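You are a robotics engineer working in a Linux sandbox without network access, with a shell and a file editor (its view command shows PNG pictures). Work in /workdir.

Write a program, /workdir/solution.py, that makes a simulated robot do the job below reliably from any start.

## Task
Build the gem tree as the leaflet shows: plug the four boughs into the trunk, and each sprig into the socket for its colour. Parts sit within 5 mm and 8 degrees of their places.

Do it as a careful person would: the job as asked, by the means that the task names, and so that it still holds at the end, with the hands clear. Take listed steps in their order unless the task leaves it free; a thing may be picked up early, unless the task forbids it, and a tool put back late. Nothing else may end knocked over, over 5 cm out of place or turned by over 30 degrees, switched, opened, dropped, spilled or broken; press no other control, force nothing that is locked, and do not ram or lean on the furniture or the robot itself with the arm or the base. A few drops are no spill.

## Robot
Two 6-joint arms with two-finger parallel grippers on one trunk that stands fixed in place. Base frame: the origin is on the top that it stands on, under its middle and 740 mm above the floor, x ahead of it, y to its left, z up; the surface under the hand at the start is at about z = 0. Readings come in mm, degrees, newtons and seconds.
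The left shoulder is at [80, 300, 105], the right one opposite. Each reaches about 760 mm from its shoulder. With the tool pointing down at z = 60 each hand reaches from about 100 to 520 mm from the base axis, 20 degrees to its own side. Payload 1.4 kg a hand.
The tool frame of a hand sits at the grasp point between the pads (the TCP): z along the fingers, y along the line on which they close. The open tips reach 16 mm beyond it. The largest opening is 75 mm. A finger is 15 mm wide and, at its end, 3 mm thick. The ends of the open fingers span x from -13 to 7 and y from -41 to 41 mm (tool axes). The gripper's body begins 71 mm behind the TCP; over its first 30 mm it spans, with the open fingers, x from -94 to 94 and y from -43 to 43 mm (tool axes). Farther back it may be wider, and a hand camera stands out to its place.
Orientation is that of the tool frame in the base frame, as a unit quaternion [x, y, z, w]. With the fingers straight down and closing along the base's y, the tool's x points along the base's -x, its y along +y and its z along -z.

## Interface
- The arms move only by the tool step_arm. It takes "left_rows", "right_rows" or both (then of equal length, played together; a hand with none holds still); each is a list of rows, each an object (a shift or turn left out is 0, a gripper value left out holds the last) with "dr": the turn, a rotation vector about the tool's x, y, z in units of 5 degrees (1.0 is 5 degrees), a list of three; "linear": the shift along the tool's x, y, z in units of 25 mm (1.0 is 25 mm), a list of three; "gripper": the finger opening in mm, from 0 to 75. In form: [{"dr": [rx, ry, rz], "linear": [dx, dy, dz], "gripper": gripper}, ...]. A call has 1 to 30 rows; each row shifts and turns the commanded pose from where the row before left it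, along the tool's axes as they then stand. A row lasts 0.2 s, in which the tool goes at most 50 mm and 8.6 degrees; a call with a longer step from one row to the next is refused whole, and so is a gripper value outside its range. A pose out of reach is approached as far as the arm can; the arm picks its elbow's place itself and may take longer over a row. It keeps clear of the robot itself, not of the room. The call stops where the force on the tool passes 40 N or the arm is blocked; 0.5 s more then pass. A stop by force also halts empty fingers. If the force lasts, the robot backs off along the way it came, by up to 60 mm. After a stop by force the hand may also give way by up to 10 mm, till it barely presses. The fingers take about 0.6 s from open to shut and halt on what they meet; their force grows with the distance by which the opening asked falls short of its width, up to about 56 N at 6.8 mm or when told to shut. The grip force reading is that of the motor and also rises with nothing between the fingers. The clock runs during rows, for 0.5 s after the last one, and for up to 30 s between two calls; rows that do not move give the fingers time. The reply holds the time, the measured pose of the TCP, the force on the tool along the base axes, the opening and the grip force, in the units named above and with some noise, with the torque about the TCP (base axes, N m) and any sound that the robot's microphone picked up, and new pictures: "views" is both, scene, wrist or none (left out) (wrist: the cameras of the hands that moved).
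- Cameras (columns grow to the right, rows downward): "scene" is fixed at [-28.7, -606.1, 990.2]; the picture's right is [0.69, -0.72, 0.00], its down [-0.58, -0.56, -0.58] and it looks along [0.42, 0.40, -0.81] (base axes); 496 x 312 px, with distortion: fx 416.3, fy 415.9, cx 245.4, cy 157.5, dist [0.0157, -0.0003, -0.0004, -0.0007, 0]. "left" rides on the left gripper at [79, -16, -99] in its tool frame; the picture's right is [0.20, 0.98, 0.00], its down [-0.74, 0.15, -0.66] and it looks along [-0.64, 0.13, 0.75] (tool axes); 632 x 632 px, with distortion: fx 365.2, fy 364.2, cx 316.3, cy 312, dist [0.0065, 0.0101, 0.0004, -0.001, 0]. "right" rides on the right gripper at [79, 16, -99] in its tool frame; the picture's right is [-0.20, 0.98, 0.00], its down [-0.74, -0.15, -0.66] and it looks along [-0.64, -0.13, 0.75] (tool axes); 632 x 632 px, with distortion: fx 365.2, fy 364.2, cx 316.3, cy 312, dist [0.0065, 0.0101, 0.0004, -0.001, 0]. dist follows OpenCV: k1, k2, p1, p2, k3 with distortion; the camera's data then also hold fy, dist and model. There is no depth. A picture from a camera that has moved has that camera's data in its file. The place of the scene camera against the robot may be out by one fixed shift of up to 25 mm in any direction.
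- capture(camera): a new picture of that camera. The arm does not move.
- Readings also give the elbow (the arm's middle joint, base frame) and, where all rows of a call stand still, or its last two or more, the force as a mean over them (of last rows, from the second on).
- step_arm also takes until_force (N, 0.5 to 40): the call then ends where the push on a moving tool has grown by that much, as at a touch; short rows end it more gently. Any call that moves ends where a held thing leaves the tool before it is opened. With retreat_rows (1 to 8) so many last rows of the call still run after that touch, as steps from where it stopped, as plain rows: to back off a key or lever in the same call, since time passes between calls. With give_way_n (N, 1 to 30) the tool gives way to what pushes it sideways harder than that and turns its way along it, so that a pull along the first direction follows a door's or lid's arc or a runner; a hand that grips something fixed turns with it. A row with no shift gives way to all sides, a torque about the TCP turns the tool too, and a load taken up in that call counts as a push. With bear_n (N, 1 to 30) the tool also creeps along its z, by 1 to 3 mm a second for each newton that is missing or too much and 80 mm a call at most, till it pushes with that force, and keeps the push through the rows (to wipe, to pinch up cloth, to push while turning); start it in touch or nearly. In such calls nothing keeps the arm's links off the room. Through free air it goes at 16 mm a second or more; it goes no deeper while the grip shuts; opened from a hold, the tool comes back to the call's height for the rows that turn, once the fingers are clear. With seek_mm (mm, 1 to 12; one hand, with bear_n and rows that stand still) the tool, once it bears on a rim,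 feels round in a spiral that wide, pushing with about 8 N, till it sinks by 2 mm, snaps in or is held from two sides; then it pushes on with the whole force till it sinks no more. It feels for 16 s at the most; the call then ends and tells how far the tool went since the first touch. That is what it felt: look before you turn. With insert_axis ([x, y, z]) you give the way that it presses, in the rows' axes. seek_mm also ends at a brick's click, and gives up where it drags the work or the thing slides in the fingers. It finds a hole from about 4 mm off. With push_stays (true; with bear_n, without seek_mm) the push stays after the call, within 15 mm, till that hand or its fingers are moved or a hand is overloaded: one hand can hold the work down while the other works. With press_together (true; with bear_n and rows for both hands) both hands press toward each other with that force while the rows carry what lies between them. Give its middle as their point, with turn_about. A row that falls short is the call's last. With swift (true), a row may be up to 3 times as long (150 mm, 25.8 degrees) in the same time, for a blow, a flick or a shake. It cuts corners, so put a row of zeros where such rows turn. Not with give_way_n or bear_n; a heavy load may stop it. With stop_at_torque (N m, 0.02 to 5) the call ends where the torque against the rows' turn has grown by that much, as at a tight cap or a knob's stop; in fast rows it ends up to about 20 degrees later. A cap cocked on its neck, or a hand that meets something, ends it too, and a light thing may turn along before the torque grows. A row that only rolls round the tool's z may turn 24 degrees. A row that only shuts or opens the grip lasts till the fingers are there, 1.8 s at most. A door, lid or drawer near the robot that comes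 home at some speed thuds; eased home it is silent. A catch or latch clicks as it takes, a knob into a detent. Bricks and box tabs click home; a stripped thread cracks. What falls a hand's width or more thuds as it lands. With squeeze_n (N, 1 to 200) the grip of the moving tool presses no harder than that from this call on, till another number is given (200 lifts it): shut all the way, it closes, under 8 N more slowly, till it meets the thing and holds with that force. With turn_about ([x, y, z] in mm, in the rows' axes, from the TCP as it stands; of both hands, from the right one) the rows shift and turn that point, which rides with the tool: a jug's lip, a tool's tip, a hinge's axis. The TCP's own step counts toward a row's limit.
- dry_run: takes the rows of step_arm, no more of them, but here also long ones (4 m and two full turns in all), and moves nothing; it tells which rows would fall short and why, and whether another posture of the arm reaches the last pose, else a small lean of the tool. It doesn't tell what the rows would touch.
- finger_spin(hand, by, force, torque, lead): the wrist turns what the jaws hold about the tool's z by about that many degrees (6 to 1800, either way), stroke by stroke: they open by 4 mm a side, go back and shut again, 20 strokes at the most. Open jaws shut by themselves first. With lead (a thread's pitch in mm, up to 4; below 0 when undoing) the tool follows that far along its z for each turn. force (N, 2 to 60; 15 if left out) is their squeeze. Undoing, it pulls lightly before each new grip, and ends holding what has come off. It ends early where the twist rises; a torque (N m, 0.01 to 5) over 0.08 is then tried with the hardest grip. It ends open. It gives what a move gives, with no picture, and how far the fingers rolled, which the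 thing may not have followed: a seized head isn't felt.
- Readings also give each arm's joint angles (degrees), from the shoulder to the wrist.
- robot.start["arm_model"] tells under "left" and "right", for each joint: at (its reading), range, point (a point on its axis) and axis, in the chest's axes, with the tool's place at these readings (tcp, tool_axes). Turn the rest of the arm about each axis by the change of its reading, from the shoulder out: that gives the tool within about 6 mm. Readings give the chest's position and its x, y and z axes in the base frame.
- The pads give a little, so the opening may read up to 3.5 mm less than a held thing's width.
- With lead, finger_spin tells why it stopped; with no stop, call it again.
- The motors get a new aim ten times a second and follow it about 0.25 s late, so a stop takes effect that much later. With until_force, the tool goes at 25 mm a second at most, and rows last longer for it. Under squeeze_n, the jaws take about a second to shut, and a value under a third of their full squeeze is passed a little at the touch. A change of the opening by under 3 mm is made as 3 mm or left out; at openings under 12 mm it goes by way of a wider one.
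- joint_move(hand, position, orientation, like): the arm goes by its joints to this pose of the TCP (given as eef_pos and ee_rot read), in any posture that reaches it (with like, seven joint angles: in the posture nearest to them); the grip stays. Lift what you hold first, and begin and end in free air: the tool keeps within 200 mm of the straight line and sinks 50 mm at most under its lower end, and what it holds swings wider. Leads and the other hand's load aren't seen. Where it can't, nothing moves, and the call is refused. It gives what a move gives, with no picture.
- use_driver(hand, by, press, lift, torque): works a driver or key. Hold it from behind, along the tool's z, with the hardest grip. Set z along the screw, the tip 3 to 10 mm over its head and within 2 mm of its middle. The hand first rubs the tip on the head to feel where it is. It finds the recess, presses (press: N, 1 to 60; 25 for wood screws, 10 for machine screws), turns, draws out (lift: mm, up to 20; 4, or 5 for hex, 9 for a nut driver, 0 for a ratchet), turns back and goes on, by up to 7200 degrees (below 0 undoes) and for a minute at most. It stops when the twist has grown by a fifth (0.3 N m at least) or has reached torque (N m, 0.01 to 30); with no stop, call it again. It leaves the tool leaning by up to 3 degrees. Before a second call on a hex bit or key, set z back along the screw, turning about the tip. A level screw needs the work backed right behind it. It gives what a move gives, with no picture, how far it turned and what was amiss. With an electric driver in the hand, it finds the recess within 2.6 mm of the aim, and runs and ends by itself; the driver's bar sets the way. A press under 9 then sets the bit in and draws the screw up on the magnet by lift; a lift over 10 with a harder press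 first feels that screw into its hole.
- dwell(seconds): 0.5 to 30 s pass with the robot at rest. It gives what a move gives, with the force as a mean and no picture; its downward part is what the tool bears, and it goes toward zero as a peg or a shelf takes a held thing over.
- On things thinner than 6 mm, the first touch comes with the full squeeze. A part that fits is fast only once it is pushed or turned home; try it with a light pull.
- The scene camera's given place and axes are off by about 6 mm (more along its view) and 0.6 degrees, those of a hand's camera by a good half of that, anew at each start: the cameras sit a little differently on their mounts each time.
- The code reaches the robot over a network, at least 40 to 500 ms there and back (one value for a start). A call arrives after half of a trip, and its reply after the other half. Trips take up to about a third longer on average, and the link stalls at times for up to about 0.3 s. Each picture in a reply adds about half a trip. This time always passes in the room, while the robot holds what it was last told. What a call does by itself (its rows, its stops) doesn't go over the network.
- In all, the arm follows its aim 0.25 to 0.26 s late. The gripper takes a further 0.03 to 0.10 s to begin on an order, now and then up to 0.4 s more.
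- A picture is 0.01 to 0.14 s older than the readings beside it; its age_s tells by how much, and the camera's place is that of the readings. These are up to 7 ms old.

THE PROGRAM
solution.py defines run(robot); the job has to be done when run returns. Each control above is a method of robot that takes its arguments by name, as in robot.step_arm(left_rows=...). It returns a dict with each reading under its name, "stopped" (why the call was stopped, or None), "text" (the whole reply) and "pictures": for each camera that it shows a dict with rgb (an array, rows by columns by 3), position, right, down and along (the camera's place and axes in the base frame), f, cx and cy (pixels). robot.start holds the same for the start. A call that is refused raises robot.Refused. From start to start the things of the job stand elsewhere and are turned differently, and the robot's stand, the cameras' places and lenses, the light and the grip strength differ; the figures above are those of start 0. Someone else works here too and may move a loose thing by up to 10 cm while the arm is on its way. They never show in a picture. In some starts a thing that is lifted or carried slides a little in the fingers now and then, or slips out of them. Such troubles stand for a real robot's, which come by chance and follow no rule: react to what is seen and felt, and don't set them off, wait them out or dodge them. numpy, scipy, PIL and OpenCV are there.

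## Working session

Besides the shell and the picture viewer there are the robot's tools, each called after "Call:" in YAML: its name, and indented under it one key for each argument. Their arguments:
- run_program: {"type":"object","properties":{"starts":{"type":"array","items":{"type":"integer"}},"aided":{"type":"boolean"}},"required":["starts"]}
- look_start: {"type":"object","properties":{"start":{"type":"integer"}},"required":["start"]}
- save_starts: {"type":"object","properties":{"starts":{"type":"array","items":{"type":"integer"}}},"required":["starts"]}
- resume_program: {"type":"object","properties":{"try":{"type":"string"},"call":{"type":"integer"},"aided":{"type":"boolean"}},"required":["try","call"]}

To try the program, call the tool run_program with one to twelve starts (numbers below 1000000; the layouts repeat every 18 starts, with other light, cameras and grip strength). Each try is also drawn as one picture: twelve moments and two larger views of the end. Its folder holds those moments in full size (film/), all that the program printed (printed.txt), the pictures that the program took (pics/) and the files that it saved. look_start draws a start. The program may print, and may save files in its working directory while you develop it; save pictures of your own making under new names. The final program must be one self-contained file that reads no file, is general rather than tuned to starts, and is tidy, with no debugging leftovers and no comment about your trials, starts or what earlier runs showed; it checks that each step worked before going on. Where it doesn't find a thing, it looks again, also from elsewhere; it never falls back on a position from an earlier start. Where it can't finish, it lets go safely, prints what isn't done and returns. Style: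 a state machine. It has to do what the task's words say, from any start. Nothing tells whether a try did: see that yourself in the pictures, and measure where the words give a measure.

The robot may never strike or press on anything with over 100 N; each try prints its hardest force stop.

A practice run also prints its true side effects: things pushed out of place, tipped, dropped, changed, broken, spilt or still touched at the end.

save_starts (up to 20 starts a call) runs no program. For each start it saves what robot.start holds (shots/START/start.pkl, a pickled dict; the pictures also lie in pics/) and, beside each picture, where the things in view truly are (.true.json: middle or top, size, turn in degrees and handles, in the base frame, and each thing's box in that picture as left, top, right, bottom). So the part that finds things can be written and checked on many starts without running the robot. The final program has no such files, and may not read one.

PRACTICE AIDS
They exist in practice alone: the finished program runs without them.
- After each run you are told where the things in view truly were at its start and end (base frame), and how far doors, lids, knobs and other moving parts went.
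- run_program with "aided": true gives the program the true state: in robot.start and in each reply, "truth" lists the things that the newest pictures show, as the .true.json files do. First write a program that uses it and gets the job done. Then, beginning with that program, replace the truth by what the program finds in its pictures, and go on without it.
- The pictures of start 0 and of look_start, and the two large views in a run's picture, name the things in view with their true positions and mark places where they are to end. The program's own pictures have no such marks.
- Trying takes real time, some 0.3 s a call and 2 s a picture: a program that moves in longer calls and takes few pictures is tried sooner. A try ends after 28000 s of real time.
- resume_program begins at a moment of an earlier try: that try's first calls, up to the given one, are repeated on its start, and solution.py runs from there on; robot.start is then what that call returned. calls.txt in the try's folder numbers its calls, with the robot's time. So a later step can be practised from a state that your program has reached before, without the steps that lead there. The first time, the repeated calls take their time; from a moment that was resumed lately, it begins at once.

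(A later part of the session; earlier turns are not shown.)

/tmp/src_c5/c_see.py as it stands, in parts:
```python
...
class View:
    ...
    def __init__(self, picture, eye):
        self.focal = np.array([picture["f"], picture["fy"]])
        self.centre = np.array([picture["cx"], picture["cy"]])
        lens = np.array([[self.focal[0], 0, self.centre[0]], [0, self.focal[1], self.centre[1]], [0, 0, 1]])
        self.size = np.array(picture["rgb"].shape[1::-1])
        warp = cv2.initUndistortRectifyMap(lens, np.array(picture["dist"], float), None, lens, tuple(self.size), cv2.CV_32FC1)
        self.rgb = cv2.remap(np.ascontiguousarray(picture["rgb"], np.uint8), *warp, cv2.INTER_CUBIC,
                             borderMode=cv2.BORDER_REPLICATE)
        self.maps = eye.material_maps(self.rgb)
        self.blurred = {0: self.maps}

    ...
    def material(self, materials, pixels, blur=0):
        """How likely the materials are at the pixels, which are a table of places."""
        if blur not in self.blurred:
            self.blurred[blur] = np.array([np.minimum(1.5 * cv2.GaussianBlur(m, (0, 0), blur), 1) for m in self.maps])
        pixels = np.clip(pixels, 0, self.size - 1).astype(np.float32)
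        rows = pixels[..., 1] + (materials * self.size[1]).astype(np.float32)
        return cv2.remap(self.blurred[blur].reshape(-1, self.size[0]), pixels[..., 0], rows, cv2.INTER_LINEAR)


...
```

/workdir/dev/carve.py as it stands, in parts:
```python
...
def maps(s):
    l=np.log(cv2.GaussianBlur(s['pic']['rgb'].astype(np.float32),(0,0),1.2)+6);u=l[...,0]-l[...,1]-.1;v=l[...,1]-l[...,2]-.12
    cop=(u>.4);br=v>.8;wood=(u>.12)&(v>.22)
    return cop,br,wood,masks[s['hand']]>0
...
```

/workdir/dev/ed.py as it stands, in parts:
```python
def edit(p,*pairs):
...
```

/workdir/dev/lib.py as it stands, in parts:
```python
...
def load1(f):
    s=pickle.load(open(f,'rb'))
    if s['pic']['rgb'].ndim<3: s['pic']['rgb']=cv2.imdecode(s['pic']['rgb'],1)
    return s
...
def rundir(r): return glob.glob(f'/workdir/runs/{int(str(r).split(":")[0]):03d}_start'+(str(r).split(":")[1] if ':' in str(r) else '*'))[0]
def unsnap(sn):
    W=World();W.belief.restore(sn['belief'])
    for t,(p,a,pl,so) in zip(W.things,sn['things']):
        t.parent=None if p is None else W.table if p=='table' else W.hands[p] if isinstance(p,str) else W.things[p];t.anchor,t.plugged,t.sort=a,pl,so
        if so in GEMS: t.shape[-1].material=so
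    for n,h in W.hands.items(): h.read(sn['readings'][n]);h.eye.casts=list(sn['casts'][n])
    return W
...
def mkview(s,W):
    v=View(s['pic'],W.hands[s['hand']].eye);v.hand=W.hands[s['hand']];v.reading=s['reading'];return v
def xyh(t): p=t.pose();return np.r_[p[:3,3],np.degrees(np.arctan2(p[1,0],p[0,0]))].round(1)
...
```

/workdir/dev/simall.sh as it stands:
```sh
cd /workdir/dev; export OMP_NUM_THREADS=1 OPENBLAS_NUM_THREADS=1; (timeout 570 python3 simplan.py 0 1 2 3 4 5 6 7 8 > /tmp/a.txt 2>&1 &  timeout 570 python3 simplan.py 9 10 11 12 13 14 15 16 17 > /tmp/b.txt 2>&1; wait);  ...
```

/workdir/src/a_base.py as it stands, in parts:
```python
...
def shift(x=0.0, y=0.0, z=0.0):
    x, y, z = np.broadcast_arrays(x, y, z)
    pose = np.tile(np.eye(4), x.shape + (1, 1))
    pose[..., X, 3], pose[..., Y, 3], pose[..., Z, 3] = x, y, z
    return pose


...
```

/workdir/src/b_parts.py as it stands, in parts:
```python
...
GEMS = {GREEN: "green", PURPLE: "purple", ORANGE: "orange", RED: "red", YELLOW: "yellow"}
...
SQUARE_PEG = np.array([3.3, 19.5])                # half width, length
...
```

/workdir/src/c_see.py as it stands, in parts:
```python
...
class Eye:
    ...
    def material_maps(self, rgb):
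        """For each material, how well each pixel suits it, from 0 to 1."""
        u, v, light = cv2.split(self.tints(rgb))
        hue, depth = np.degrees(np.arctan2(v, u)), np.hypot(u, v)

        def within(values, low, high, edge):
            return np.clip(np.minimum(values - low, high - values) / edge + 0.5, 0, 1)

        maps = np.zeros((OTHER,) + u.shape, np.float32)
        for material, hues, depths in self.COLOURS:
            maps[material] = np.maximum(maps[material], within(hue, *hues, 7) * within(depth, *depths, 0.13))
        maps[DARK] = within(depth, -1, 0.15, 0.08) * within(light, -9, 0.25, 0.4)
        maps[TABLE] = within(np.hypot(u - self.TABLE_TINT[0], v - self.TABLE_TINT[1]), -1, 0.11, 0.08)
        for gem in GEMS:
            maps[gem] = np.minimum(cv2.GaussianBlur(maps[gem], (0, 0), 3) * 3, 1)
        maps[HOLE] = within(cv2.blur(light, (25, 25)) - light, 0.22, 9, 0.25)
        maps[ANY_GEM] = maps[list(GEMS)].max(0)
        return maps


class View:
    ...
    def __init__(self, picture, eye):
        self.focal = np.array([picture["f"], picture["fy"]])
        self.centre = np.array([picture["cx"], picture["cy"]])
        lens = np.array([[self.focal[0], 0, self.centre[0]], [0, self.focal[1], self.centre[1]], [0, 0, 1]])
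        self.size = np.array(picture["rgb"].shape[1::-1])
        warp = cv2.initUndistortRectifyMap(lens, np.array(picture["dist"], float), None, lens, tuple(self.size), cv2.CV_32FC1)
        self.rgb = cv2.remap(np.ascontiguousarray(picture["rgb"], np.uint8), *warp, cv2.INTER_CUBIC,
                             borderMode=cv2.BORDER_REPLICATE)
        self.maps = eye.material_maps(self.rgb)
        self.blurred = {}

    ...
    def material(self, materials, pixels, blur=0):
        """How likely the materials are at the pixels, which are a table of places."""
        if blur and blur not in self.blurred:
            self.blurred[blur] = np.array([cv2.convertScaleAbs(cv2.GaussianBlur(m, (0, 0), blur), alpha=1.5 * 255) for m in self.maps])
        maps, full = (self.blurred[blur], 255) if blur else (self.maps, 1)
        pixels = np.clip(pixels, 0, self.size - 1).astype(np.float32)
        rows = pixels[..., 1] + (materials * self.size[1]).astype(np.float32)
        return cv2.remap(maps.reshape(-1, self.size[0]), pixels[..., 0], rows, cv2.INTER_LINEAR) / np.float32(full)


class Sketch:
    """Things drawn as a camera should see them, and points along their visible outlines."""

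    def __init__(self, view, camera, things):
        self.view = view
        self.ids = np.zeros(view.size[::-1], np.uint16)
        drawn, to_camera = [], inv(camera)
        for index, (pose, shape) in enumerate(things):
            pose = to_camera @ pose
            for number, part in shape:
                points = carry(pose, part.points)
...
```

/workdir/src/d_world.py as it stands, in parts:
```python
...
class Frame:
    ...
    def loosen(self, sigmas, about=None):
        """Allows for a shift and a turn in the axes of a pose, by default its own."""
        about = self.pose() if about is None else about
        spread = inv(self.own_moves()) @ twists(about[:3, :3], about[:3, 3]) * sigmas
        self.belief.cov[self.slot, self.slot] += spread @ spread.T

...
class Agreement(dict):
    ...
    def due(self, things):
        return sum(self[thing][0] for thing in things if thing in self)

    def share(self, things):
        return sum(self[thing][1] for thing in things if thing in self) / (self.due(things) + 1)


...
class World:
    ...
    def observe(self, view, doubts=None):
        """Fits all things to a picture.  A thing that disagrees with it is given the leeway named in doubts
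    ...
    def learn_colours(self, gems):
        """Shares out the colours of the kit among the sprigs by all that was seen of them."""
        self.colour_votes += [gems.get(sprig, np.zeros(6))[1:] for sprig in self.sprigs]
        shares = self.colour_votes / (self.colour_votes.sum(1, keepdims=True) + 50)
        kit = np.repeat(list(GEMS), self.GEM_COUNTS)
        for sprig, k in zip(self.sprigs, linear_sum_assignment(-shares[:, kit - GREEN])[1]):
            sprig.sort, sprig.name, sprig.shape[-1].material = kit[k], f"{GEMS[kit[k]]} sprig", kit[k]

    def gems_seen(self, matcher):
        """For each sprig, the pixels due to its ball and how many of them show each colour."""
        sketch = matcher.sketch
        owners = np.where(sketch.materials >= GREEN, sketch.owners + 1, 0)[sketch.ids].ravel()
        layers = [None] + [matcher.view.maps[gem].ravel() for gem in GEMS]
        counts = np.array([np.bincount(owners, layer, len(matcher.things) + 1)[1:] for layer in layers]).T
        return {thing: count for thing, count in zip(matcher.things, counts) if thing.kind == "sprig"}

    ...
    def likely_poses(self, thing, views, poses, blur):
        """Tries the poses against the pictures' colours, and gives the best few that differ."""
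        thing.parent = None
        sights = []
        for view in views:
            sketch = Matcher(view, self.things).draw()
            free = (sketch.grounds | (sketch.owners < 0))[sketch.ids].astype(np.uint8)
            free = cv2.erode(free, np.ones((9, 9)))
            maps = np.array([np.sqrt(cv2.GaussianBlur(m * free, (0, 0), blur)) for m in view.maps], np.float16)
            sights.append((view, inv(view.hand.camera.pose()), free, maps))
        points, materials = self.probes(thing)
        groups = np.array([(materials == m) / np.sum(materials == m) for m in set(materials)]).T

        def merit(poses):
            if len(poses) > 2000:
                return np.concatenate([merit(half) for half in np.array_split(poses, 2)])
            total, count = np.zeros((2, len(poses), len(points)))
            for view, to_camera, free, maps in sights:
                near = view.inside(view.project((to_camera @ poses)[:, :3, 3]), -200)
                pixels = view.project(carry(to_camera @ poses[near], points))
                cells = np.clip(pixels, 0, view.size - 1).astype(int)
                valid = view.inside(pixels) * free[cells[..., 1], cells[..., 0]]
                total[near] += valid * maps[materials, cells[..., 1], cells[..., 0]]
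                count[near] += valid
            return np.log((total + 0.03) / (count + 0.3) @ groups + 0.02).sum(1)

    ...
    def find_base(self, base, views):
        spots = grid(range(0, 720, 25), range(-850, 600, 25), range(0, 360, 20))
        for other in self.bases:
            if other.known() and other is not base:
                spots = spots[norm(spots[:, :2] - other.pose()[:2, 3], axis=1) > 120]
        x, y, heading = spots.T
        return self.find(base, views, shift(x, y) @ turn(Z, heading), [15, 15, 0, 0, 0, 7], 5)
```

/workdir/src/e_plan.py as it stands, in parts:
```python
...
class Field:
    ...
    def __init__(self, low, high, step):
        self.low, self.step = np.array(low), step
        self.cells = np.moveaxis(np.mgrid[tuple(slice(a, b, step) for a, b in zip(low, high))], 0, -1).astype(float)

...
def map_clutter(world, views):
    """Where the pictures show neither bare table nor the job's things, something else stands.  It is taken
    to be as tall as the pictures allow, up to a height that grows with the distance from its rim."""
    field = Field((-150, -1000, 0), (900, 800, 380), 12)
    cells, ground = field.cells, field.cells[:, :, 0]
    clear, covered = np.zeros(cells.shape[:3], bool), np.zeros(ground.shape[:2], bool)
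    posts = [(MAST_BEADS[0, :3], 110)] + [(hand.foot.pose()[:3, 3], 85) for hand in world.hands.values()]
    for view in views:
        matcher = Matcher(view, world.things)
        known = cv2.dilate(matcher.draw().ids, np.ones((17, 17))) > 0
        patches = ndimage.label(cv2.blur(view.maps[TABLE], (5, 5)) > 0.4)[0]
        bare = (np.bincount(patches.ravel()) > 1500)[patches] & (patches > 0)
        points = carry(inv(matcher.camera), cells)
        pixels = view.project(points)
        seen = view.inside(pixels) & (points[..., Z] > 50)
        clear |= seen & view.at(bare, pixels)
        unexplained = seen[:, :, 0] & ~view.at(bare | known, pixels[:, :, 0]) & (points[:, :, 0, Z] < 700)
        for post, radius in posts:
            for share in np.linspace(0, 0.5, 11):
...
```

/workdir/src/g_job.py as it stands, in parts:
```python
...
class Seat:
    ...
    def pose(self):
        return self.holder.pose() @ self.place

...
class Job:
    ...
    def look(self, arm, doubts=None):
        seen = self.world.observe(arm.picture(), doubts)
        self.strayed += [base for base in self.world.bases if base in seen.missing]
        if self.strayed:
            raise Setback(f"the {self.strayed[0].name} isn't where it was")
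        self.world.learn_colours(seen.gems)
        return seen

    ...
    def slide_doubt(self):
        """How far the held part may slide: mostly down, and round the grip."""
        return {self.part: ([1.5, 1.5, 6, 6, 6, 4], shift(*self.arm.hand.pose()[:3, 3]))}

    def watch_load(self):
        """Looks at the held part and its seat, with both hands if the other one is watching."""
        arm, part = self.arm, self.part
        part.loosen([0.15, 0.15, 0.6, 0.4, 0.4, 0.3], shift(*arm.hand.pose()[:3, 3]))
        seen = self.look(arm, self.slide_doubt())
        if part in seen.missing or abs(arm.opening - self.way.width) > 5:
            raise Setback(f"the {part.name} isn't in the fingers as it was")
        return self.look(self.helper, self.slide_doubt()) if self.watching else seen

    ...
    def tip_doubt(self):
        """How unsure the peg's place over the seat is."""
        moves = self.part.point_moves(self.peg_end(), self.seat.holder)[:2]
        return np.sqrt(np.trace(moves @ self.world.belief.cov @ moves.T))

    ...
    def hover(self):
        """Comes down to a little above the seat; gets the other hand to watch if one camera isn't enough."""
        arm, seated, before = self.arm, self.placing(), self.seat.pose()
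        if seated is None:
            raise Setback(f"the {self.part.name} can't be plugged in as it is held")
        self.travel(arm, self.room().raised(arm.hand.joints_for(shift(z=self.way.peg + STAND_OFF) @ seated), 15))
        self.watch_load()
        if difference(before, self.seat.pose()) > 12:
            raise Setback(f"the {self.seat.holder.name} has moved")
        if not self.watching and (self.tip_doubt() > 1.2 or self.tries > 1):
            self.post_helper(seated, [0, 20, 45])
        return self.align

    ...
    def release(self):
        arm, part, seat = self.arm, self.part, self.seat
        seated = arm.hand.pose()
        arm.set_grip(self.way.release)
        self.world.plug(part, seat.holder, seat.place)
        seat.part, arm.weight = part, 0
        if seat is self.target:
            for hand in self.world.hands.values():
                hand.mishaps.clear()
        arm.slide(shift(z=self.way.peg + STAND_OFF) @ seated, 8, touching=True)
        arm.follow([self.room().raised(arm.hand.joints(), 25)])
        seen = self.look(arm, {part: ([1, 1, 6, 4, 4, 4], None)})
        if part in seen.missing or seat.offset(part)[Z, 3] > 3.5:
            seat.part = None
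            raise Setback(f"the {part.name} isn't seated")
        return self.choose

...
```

```bash
cd /workdir && kill 4823; cat > /tmp/e3.py <<'E'
import sys;sys.path.insert(0,'/workdir/dev')
from ed import edit
edit('src/c_see.py',
("suits it, from 0 to 1.","suits it, from 0 to 255."),
("        return maps\n","        return (255 * maps).astype(np.uint8)\n"),
('self.blurred = {}','self.blurred = {0: self.maps}'),
(("        if blur and blur not in self.blurred","\n\nclass Sketch"),
'''        if blur not in self.blurred:
            self.blurred[blur] = np.array([cv2.convertScaleAbs(cv2.GaussianBlur(m, (0, 0), blur), alpha=1.5) for m in self.maps])
        pixels = np.clip(pixels, 0, self.size - 1).astype(np.float32)
        rows = pixels[..., 1] + (materials * self.size[1]).astype(np.float32)
        return cv2.remap(self.blurred[blur].reshape(-1, self.size[0]), pixels[..., 0], rows, cv2.INTER_LINEAR) / np.float32(255)
'''))
edit('src/d_world.py',
("[matcher.view.maps[gem].ravel() for gem in GEMS]","[matcher.view.maps[gem].ravel() / 255 for gem in GEMS]"),
("maps = np.array([np.sqrt(cv2.GaussianBlur(m * free, (0, 0), blur)) for m in view.maps], np.float16)","maps = np.array([cv2.GaussianBlur(m * free, (0, 0), blur) for m in view.maps])"),
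("valid * maps[materials, cells[..., 1], cells[..., 0]]","valid * np.sqrt(maps[materials, cells[..., 1], cells[..., 0]] / 255)"))
edit('src/e_plan.py',("(5, 5)) > 0.4)","(5, 5)) > 100)"),
("for a, b in zip(low, high))], 0, -1).astype(float)","for a, b in zip(low, high))], 0, -1).astype(np.int16)"))
edit('src/g_job.py',
('''        seen = self.look(arm, self.slide_doubt())
        if part in seen.missing or''','''        self.rock_holder()
        seen = self.look(arm, self.slide_doubt())
        if part in seen.missing or'''),
('''    def watch_load(self):''','''    def rock_holder(self):
        """A bough has play in its socket, and rocks when one of its cups is pressed or loaded."""
        if self.seat.holder in self.world.boughs:
            self.seat.holder.loosen([0.05, 0.05, 0, 1.5, 0.5, 0.5], self.seat.holder.pose() @ shift(z=-SQUARE_PEG[1] / 2))

    def watch_load(self):'''),
('''        seen = self.look(arm, {part: ([1, 1, 6''','''        self.rock_holder()
        seen = self.look(arm, {part: ([1, 1, 6'''),
("self.tip_doubt() > 1.2 or self.tries > 1","self.tip_doubt() > 0.88 or self.tries"))
E
python3 /tmp/e3.py && cd dev && cat > t5.py <<'E'
from lib import *
import resource
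rss=lambda:resource.getrusage(0).ru_maxrss//1024
print('import',rss())
r=sys.argv[1];S=[load1(f'{rundir(r)}/shot{n:03d}.pkl') for n in range(1,8)];W=unsnap(S[0]['snap']);t0=time.time()
views=[mkview(s,W) for s in S];print('views',rss())
for b in W.bases: print(W.find_base(b,views),xyh(b),rss(),round(time.time()-t0))
for v in views: a=W.observe(v);W.learn_colours(a.gems);print(round(a.share(W.things),2),round(a.due(W.things)),[t.name for t in a.missing],end='; ')
W.clutter=map_clutter(W,views);print(rss(),[xyh(b) for b in W.bases],round(time.time()-t0))
E
python3 t5.py 17:42; python3 t5.py 14:26; sed -n 1,16p ../runs/017_start42/log.txt | cut -c1-150
```

```text
import 242
views 242
True [ 279.8 -348.1   -0.   107.3] 349 4
True [ 279.9 -674.2   -0.    15.6] 349 7
True [ 212.1 -139.     0.   165.6] 375 12
0.94 464 []; 0.92 292 []; 0.88 105 []; 0.94 109 []; 0.79 114 []; 0.82 97 []; 0.0 0 []; 375 [array([ 279.7, -349.2,    0. ,  106.8]), array([ 279.7, -673.6,    0. ,   15.5]), array([ 211.7, -137.8,    0. ,  166. ])] 13
import 243
views 243
True [335.1 -17.2   0.  -56.3] 350 5
True [ 291.8 -241.9    0.     4.1] 366 10
True [314.9 218.5   0.  -13. ] 376 15
0.88 12 []; 0.89 305 []; 0.88 493 []; 0.83 133 []; 0.95 152 []; 0.92 214 []; 0.9 92 []; 376 [array([335.8, -18.6,   0. , -57.1]), array([ 292.2, -242.7,    0. ,    3.8]), array([315.1, 217.9,   0. , -13. ])] 16
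survey t=4 real=3 right open 75.0
   pic 1r all 0.92/467
   pic 2r all 0.92/299
   pic 3r all 0.89/104
   pic 4r all 0.92/111
   pic 5l all 0.77/115
   pic 6l all 0.77/92
   pic 7l all 0.00/0
study_trunk t=30 real=208 right open 75.0
   pic 8r all 0.96/383
   pic 9r all 0.91/456
choose t=89 real=692 right open 75.0
reach t=89 real=693 right open 75.0 long bough grip [ 53.8 -33.7  38.5] tilt 24 
   pic 10r all 0.93/436 part 0.91/219 off [-29.8 -27.9 -64.1   8.   -1.4  -3.5]
grasp t=98 real=699 right open 25.1
     slide miss [ 0.5 -0.2  6.2] F [ 0.4 -2.1  0.6]
```

```bash
cd /workdir && ls src dev && wc -l src/*.py && cat src/g_job.py
```

```text
dev:
armfit.py
ba.py
ba2.py
carve.py
col.npy
col.py
colplot.py
diag.py
e1.py
e2.py
e3.py
e4.py
e5.py
e7.py
e8.py
ed.py
exp_short.py
few.py
fit.pkl
fit.py
fit2.py
gen3.py
kin.py
layouts.py
lib.py
log.py
mv.py
only4.py
plan3.pkl
sfm.py
sheet.py
show.py
simall.sh
simplan.py
sum.py
t.py
t1.py
t2.py
t3.py
t4.py
t5.py
vw.py
w0.pkl
w1.pkl
w5.pkl
w6.pkl

src:
a_base.py
b_parts.py
c_see.py
d_world.py
e_plan.py
f_arm.py
g_job.py
  145 src/a_base.py
  145 src/b_parts.py
  162 src/c_see.py
  456 src/d_world.py
  321 src/e_plan.py
  149 src/f_arm.py
  488 src/g_job.py
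 1866 total


# ---------------------------------------------------------------- the job

class Seat:
    """A socket or cup with the sort of part that the leaflet shows in it, or a board's hole."""

    def __init__(self, holder, place, sort=None):
        self.holder, self.place, self.sort = holder, place, sort
        self.part, self.failures, self.onward = None, 0, 0

    def pose(self):
        return self.holder.pose() @ self.place

    def offset(self, part):
        return inv(self.pose()) @ part.pose()


def leaflet_steps(world):
    """The seats of each step of the leaflet, in its order."""
    steps = [[Seat(world.trunk, turn(Z, side) @ shift(*top) @ turn(Z, heading), kind) for side in (0, 180)]
             for kind, top, heading in zip(("long", "short"), TRUNK_SOCKETS, (0, 90))]
    for kind, beside, at_tip in (("long", GREEN, PURPLE), ("short", ORANGE, RED)):
        boughs, cups = [bough for bough in world.boughs if bough.kind == kind], shift(*bough_cups(kind).T)
        steps.append([Seat(bough, cup, beside) for bough in boughs for cup in cups[:2]])
        steps.append([Seat(bough, cups[2], at_tip) for bough in boughs])
    return steps + [[Seat(world.trunk, shift(*TRUNK_TOP), YELLOW)]]


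def heading(pose):
    return np.degrees(np.arctan2(pose[Y, X] - pose[X, Y], pose[X, X] + pose[Y, Y]))


def difference(a, b):
    """How far two poses are apart, a degree counting as a millimetre."""
    return norm(to_vector(inv(a) @ b))


class Job:
    """The state machine.  Each state is a method that returns the next one."""

    SWEEPS = [{"right": (-35, 0, 35, 70), "left": (70, 35, 0)}, {"right": (90, 52, 18, -18, -60), "left": (18, 52, 90)}]
    SEAT_TRIES = 16
    SETBACKS = 80
    DEAR = 17
    HOPELESS = 1000.0

    def __init__(self, robot):
        self.world = World()
        self.arms = [Arm(robot, hand) for hand in self.world.hands.values()]
        self.arm, self.helper = self.arms
        self.steps = leaflet_steps(self.world)
        self.seats = sum(self.steps, [])
        self.part = self.target = self.seat = self.grip = self.way = None
        self.watching, self.lean = False, np.eye(4)
        self.parked, self.strayed, self.setbacks, self.tries = set(), list(self.world.bases), 0, 0

    def run(self):
        state = self.raise_hands
        while state and self.setbacks < self.SETBACKS + self.SEAT_TRIES:
            try:
                state = state()
            except Setback as setback:
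                print(f"{state.__name__}: {setback}")
                self.setbacks += 1
                state = self.recover
        self.report()

    def report(self):
        left = [GEMS.get(seat.sort, seat.sort) + (" sprig" if seat.sort in GEMS else " bough")
                for seat in self.seats if not seat.part]
        print("Not done: " + ", ".join(left) if left else "The gem tree is built.")

    # -------- moving

    def holding(self):
        return self.part is not None and self.part.parent is self.arm.hand

    def hold(self):
        """The tool's pose in the frame of the part that it holds."""
        return inv(self.part.pose()) @ self.arm.hand.pose()

    def load(self, arm):
        return carry_beads(inv(self.hold()), self.part.beads) if arm is self.arm and self.holding() else NO_LOAD

    def room(self):
        return Room(self.world, self.arm.hand)

    def travel(self, arm, goal):
        corners = Room(self.world, arm.hand).route(goal, max(arm.opening, arm.grip), self.load(arm))
        if corners is None:
            raise Setback(f"no free way for the {arm.name} arm")
        self.parked.discard(arm)
        arm.follow(corners)

    def rise(self, height):
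        self.arm.slide(shift(z=height) @ self.arm.hand.pose(), 7, touching=True)

    def park(self, arm):
        self.watching = False
        if arm not in self.parked:
            self.travel(arm, PARKED)
            self.parked.add(arm)

    def use(self, hand):
        """Makes a hand the working one and gets the other out of its way."""
        if hand is not self.arm.hand:
            self.arm, self.helper = self.helper, self.arm
        self.park(self.helper)

    # -------- looking

    def look(self, arm, doubts=None):
        seen = self.world.observe(arm.picture(), doubts)
        self.strayed += [base for base in self.world.bases if base in seen.missing]
        if self.strayed:
            raise Setback(f"the {self.strayed[0].name} isn't where it was")
        self.world.learn_colours(seen.gems)
        return seen

    def look_at(self, points, distance, earlier, doubts=None):
        """Looks at some points with the hand that can do so best, and notes from where."""
        offers = [plan_look(Room(self.world, arm.hand), points, arm.opening, distance, earlier) + (arm.hand,)
                  for arm in self.arms]
        cost, joints, hand = min(offers, key=lambda offer: offer[0] + (offer[2] is not self.arm.hand))
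        if np.isinf(cost):
            raise Setback("no place to look from")
        self.use(hand)
        self.travel(self.arm, joints)
        earlier.append(hand.camera.pose()[:3, 3])
        return self.look(self.arm, doubts)

    def slide_doubt(self):
        """How far the held part may slide: mostly down, and round the grip."""
        return {self.part: ([1.5, 1.5, 6, 6, 6, 4], shift(*self.arm.hand.pose()[:3, 3]))}

    def rock_holder(self):
        """A bough has play in its socket, and rocks when one of its cups is pressed or loaded."""
        if self.seat.holder in self.world.boughs:
            self.seat.holder.loosen([0.05, 0.05, 0, 1.5, 0.5, 0.5], self.seat.holder.pose() @ shift(z=-SQUARE_PEG[1] / 2))

    def watch_load(self):
        """Looks at the held part and its seat, with both hands if the other one is watching."""
        arm, part = self.arm, self.part
        part.loosen([0.15, 0.15, 0.6, 0.4, 0.4, 0.3], shift(*arm.hand.pose()[:3, 3]))
        self.rock_holder()
        seen = self.look(arm, self.slide_doubt())
        if part in seen.missing or abs(arm.opening - self.way.width) > 5:
            raise Setback(f"the {part.name} isn't in the fingers as it was")
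        return self.look(self.helper, self.slide_doubt()) if self.watching else seen

    def post_helper(self, seated, lifts):
        """Has the free hand watch the seat from the side, clear of the working hand at these lifts over a pose."""
        arm, helper = self.arm, self.helper
        room = Room(self.world, helper.hand)
        for joints in self.room().raised(arm.hand.joints_for(seated), np.array(lifts)):
            room.reserve(arm.hand, joints, self.load(arm))
        eye = (seated @ CAMERA[arm.name])[:3, 3]
        cost, joints = plan_look(room, carry(self.seat.pose(), MOUTH), helper.opening, 200, [eye])
        if cost < 14:
            self.travel(helper, joints)
            self.watching = True
            self.look(helper, self.slide_doubt())

    # -------- the held part against its seat

    def peg_end(self):
        return np.array([0, 0, self.part.shape[0].points[:, Z].min()])

    def tip(self):
        """The end of the peg in the seat's frame."""
        return carry(self.seat.offset(self.part), [self.peg_end()])[0]

    def tip_doubt(self):
        """How unsure the peg's place over the seat is."""
        moves = self.part.point_moves(self.peg_end(), self.seat.holder)[:2]
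        return np.sqrt(np.trace(moves @ self.world.belief.cov @ moves.T))

    def goal(self, height):
        """The tool's pose that has the part this high over its seat."""
        spin = heading(self.seat.offset(self.part)) if self.part.kind == "sprig" else 0
        return self.seat.pose() @ shift(z=height) @ turn(Z, spin) @ self.lean @ self.hold()

    def doubt_distance(self, sigma):
        """Allows for the held part being nearer to the hand's camera, or farther."""
        along_ray = np.eye(4)
        along_ray[:3, :3] = np.linalg.svd([(self.part.pose() - self.arm.hand.camera.pose())[:3, 3]])[2].T
        self.part.loosen([sigma, 0, 0, 0, 0, 0], along_ray)

    def note_touch(self):
        """The peg stands at the mouth.  Its height tells what one camera can't: how far away it is."""
        height = self.tip()[Z]
        self.doubt_distance(2 * abs(height - np.clip(height, -2, 0)))
        self.world.belief.measure(self.part.point_moves(self.peg_end(), self.seat.holder)[Z], -0.7 - height, 1)

    def placing(self):
        """The best pose of the tool, as it holds the part, with the part in its seat; None if there is none.
        The peg's play allows for a slight lean, which is noted."""
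        hand, leans = self.arm.hand, shift(*self.peg_end()) @ LEANS @ shift(*-self.peg_end())
        poses, costs = place_costs(self.room(), self.part, self.seat.pose(), leans @ self.hold(), -4)
        costs += np.nan_to_num(norm(hand.joints_for(poses) - hand.joints(), axis=-1)) / 150
        costs[1:] += 6
        best = np.unravel_index(costs.argmin(), costs.shape)
        self.lean = leans[best[0]]
        return poses[best] if np.isfinite(costs[best]) else None

    # -------- planning

    def plans(self, parts, seats):
        return [plan for arm in self.arms for plan in plan_picks(self.world, arm.hand, parts, seats)]

    def spare_seats(self):
        """The holes in which the part could wait, each with the cost of taking it on from there to its target."""
        world, part = self.world, self.part
        board, holes, headings = ((world.sprig_board, np.insert(SPRIG_HOLES, 2, BOARD_TOP[1], 1), [0]) if part.kind == "sprig"
                                  else (world.bough_board, np.insert(BOUGH_HOLES, 2, BOARD_TOP[0], 1), [0, 90, 180, 270]))
        room = Room(world, self.arm.hand, part)
        spares = [Seat(board, shift(*hole) @ turn(Z, angle)) for hole in holes for angle in headings]
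        spares = [spare for spare in spares if room.fits(part, spare.pose())]
        was, belief = (part.parent, part.anchor, part.plugged), world.belief.save()
        for spare in spares:
            world.plug(part, board, spare.place)
            spare.onward = min([plan.cost for plan in self.plans([part], [self.target])] + [self.HOPELESS])
        part.parent, part.anchor, part.plugged = was
        world.belief.restore(belief)
        return spares

    def adopt(self, plan):
        self.seat, self.grip = plan.seat, plan.grip
        self.use(plan.hand)
        return self.reach

    # -------- states

    def raise_hands(self):
        for arm in self.arms:
            start = arm.hand.pose()
            rising = [shift(z=lift) @ start @ turn(Y, -lean) for lift, lean in ((25, 3), (75, 15), (120, 26))]
            arm.follow([*arm.hand.joints_for(np.array(rising)), LOOKOUT])
        return self.survey

    def survey(self):
        """Pans the cameras over the table till the trunk and both boards are found."""
        world, views = self.world, []
        if world.clutter:
            for arm in self.helper, self.arm:
                self.travel(arm, LOOKOUT)
        for base in self.strayed:
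            base.parent = None
        for sweep in self.SWEEPS:
            for arm in self.arms:
                for pan in sweep[arm.name]:
                    arm.follow([LOOKOUT + [pan, 0, 0, 0, 0, 0]])
                    views.append(arm.picture())
                arm.follow([LOOKOUT])
            for base in 2 * world.bases:
                if not base.known():
                    world.find_base(base, views)
            if all(base.known() for base in world.bases):
                break
        for view in views:
            world.learn_colours(world.observe(view).gems)
        world.clutter = map_clutter(world, views)
        for arm in self.arms:
            arm.take(arm.reply)
        self.strayed, self.watching = [], False
        if not all(base.known() for base in world.bases):
            return None
        return self.bring if self.holding() else self.study_trunk

    def study_trunk(self):
        earlier = []
        for _ in range(2):
            self.look_at(np.array([seat.pose()[:3, 3] for seat in self.seats if seat.holder is self.world.trunk]), 210, earlier)
        return self.choose

    def choose(self):
        """Takes the first step that is open, shares out its parts, and begins with the hardest of them."""
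        world, placed = self.world, [seat.part for seat in self.seats]
        for step in self.steps:
            seats = [seat for seat in step if not seat.part and seat.failures < self.SEAT_TRIES
                     and (seat.holder is world.trunk or seat.holder in placed)]
            parts = [part for part in world.things if part.sort == step[0].sort and part.known() and part not in placed]
            if seats and parts and self.setbacks < self.SETBACKS:
                break
        else:
            return self.finish
        costs, plans = np.full((len(seats), len(parts)), self.HOPELESS), {}
        for plan in self.plans(parts, seats):
            pair, cost = (seats.index(plan.seat), parts.index(plan.part)), plan.cost + 0.7 * (plan.hand is not self.arm.hand)
            if cost < costs[pair]:
                costs[pair], plans[pair] = cost, plan
        pairs = list(zip(*linear_sum_assignment(costs)))
        pair = max([pair for pair in pairs if costs[pair] < self.DEAR] or pairs, key=costs.__getitem__)
        self.target, self.part, self.way = seats[pair[0]], parts[pair[1]], HANDLING[parts[0].kind]
        offers = [(costs[pair], plans.get(pair))]
        if costs[pair] > self.DEAR:
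            offers += [(plan.cost + plan.seat.onward, plan) for plan in self.plans([self.part], self.spare_seats())]
        plan = min(offers, key=lambda offer: offer[0])[1]
        if plan is None:
            raise Setback(f"no way to plug in a {self.part.name}")
        return self.adopt(plan)

    def reach(self):
        """Hovers over the part and makes sure of it."""
        arm, part, planned = self.arm, self.part, self.part.pose()
        arm.grip = self.way.approach
        self.travel(arm, self.room().overlook(planned @ self.grip, 55, arm.grip, NO_LOAD, carry(planned, MOUTH[2:])))
        self.look(arm)
        if difference(planned, part.pose()) > 15 or part.sort != self.target.sort:
            return self.choose
        return self.grasp

    def grasp(self):
        arm, part, way, hovered = self.arm, self.part, self.way, self.part.pose()
        arm.slide(shift(z=way.peg + STAND_OFF) @ hovered @ self.grip)
        arm.slide(shift(z=4) @ hovered @ self.grip, 8)
        self.look(arm)
        if difference(hovered, part.pose()) > 8 or norm(arm.miss(part.pose() @ self.grip)) > 12:
            raise Setback(f"the fingers aren't at the {part.name}")
        arm.settle(part.pose() @ self.grip)
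        arm.set_grip(0, LIGHT_SQUEEZE)
        if abs(arm.opening - way.width) > 5:
            raise Setback(f"the fingers didn't take the {part.name}")
        return self.lift

    def lift(self):
        """Draws the part out with a light grip, makes sure that its holder stayed down, and grips it firmly."""
        arm, part, way = self.arm, self.part, self.way
        holder, hole, taken, start = part.parent, part.anchor, arm.hand.pose(), part.pose()
        part.attach(arm.hand)
        part.loosen([0.6, 0.6, 0.6, 1.5, 1.5, 1.5], taken)
        part.plugged = False
        arm.weight, arm.weight_at = way.weight, carry(inv(self.hold()), [part.middle()])[0]
        clear = shift(z=way.peg + STAND_OFF) @ taken
        arm.slide(clear, 6, touching=True)
        seen = self.world.observe(arm.picture(), self.slide_doubt())
        if seen.due([holder]) > 10 and seen.share([holder]) < 0.4 and arm.miss(clear)[Z] > 3:
            arm.weight = 0
            arm.slide(taken, 6, touching=True)
            part.put(holder, hole, self.world.IN_HOLE[part.kind])
            part.plugged = True
            raise Setback(f"the {part.name} jams in the {holder.name}")
        short = way.peg + STAND_OFF - (part.pose() - start)[Z, 3]
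        if short > 3:
            self.rise(short + 3)
        arm.set_grip(0, way.firm)
        part.loosen([0.3, 0.3, 0.3, 1, 1, 1], arm.hand.pose())
        self.tries = 0
        return self.bring

    def bring(self):
        """Carries the part high over its seat and makes sure that the seat is where it was."""
        arm, seat = self.arm, self.seat
        self.park(self.helper)
        seated, before = self.placing(), seat.pose()
        if seated is None:
            return self.put_back
        group = self.world.family(next(base for base in self.world.bases if seat.holder.rides_on(base)))
        top = max(carry_beads(thing.pose(), thing.beads)[:, 2:].sum(1).max(initial=0) for thing in group)
        lift = max(top + 15 - before[Z, 3], 30) + self.way.peg
        self.travel(arm, self.room().overlook(seated, lift, arm.opening, self.load(arm), carry(before, MOUTH)))
        if self.watch_load().due(group) < 30:
            self.post_helper(seated, [0, 30, 60])
        if difference(before, seat.pose()) > 12:
            raise Setback(f"the {seat.holder.name} has moved")
        return self.hover

    def hover(self):
        """Comes down to a little above the seat; gets the other hand to watch if one camera isn't enough."""
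        arm, seated, before = self.arm, self.placing(), self.seat.pose()
        if seated is None:
            raise Setback(f"the {self.part.name} can't be plugged in as it is held")
        self.travel(arm, self.room().raised(arm.hand.joints_for(shift(z=self.way.peg + STAND_OFF) @ seated), 15))
        self.watch_load()
        if difference(before, self.seat.pose()) > 12:
            raise Setback(f"the {self.seat.holder.name} has moved")
        if not self.watching and (self.tip_doubt() > 0.88 or self.tries):
            self.post_helper(seated, [0, 20, 45])
        return self.align

    def align(self):
        """Brings the peg's tip just over the mouth, by sight."""
        arm, over = self.arm, self.way.peg + 3.5
        for attempt in range(6):
            tip = carry(inv(self.hold()), [self.peg_end()])[0]
            arm.settle(self.goal(over), tip, 0.9)
            self.watch_load()
            apart = difference(arm.hand.pose(), self.goal(over))
            if apart > 15:
                break
            if norm(self.tip()[:2]) < 1 + 0.15 * attempt and apart < 3.5:
                return self.enter
        raise Setback(f"the {self.part.name} can't be lined up")

    def enter(self):
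        """Lowers the peg into the mouth, and feels round if it catches there."""
        arm, inside = self.arm, self.way.peg - 8
        arm.slide(self.goal(inside), 4, touching=True)
        if arm.miss(self.goal(inside))[Z] > -3.5:
            return self.push_home
        self.watch_load()
        height = self.tip()[Z]
        if norm(self.tip()[:2]) < (2 if self.seat.sort else 4):
            arm.stir(carry(inv(self.hold()), [self.peg_end()])[0])
            arm.slide(self.goal(inside - 2), 4, touching=True)
            if self.tip()[Z] < height - 2.5:
                return self.push_home
        self.note_touch()
        raise Setback(f"the {self.part.name} stands on the rim")

    def push_home(self):
        arm, part = self.arm, self.part
        arm.slide(self.goal(3), 5, touching=True)
        for beyond in (3, 6):
            if arm.miss(self.goal(-beyond))[Z] < -14:
                break
            arm.slide(self.goal(-beyond), 5, touching=True)
            part.loosen([0.4, 0.4, 1, 1, 1, 1])
            self.watch_load()
            if norm(self.seat.offset(part)[:3, 3]) < 2.2:
                return self.release
        self.doubt_distance(4)
        raise Setback(f"the {part.name} didn't go home")

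    def release(self):
        arm, part, seat = self.arm, self.part, self.seat
        seated = arm.hand.pose()
        arm.set_grip(self.way.release)
        self.world.plug(part, seat.holder, seat.place)
        seat.part, arm.weight = part, 0
        if seat is self.target:
            for hand in self.world.hands.values():
                hand.mishaps.clear()
        arm.slide(shift(z=self.way.peg + STAND_OFF) @ seated, 8, touching=True)
        arm.follow([self.room().raised(arm.hand.joints(), 25)])
        self.rock_holder()
        seen = self.look(arm, {part: ([1, 1, 6, 4, 4, 4], None)})
        if part in seen.missing or seat.offset(part)[Z, 3] > 3.5:
            seat.part = None
            raise Setback(f"the {part.name} isn't seated")
        return self.choose

    def put_back(self):
        """Picks a hole for the held part, so that it can be taken anew."""
        self.target.failures += 1
        spares = self.spare_seats()
        room = Room(self.world, self.arm.hand, self.part)
        costs = [place_costs(room, self.part, spare.pose(), self.hold()[None])[1].min() + spare.onward for spare in spares]
        if np.isinf(min(costs, default=np.inf)) or self.target.failures > self.SEAT_TRIES + 4:
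            return None
        self.seat = spares[np.argmin(costs)]
        return self.bring

    def recover(self):
        """Backs off after a setback and sees where to go on."""
        arm = self.arm
        if self.target and not self.strayed:
            self.target.failures += 1
            arm.hand.mishaps.append(arm.hand.pose())
        self.tries += 1
        if self.holding():
            arm.set_grip(0, self.way.firm)
            if abs(arm.opening - self.way.width) > 5:
                self.part.parent, arm.weight = None, 0
        if self.holding():
            tip = self.tip()
            if tip[Z] < STAND_OFF and norm(tip[:2]) < 15:
                self.rise(STAND_OFF + 2 - tip[Z])
        elif self.part:
            arm.set_grip(self.way.release)
            if self.room().clearance(arm.hand.joints()[None], arm.opening)[0] < 10:
                self.rise(self.way.peg + STAND_OFF)
        if self.strayed:
            return self.survey
        if not self.holding():
            return self.choose
        if self.tries % 5 == 0:
            return self.put_back
        return self.hover if norm(self.tip()) < 40 and self.placing() is not None else self.bring

    def finish(self):
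        for arm in self.arm, self.helper:
            self.park(arm)


def run(robot):
    Job(robot).run()
```

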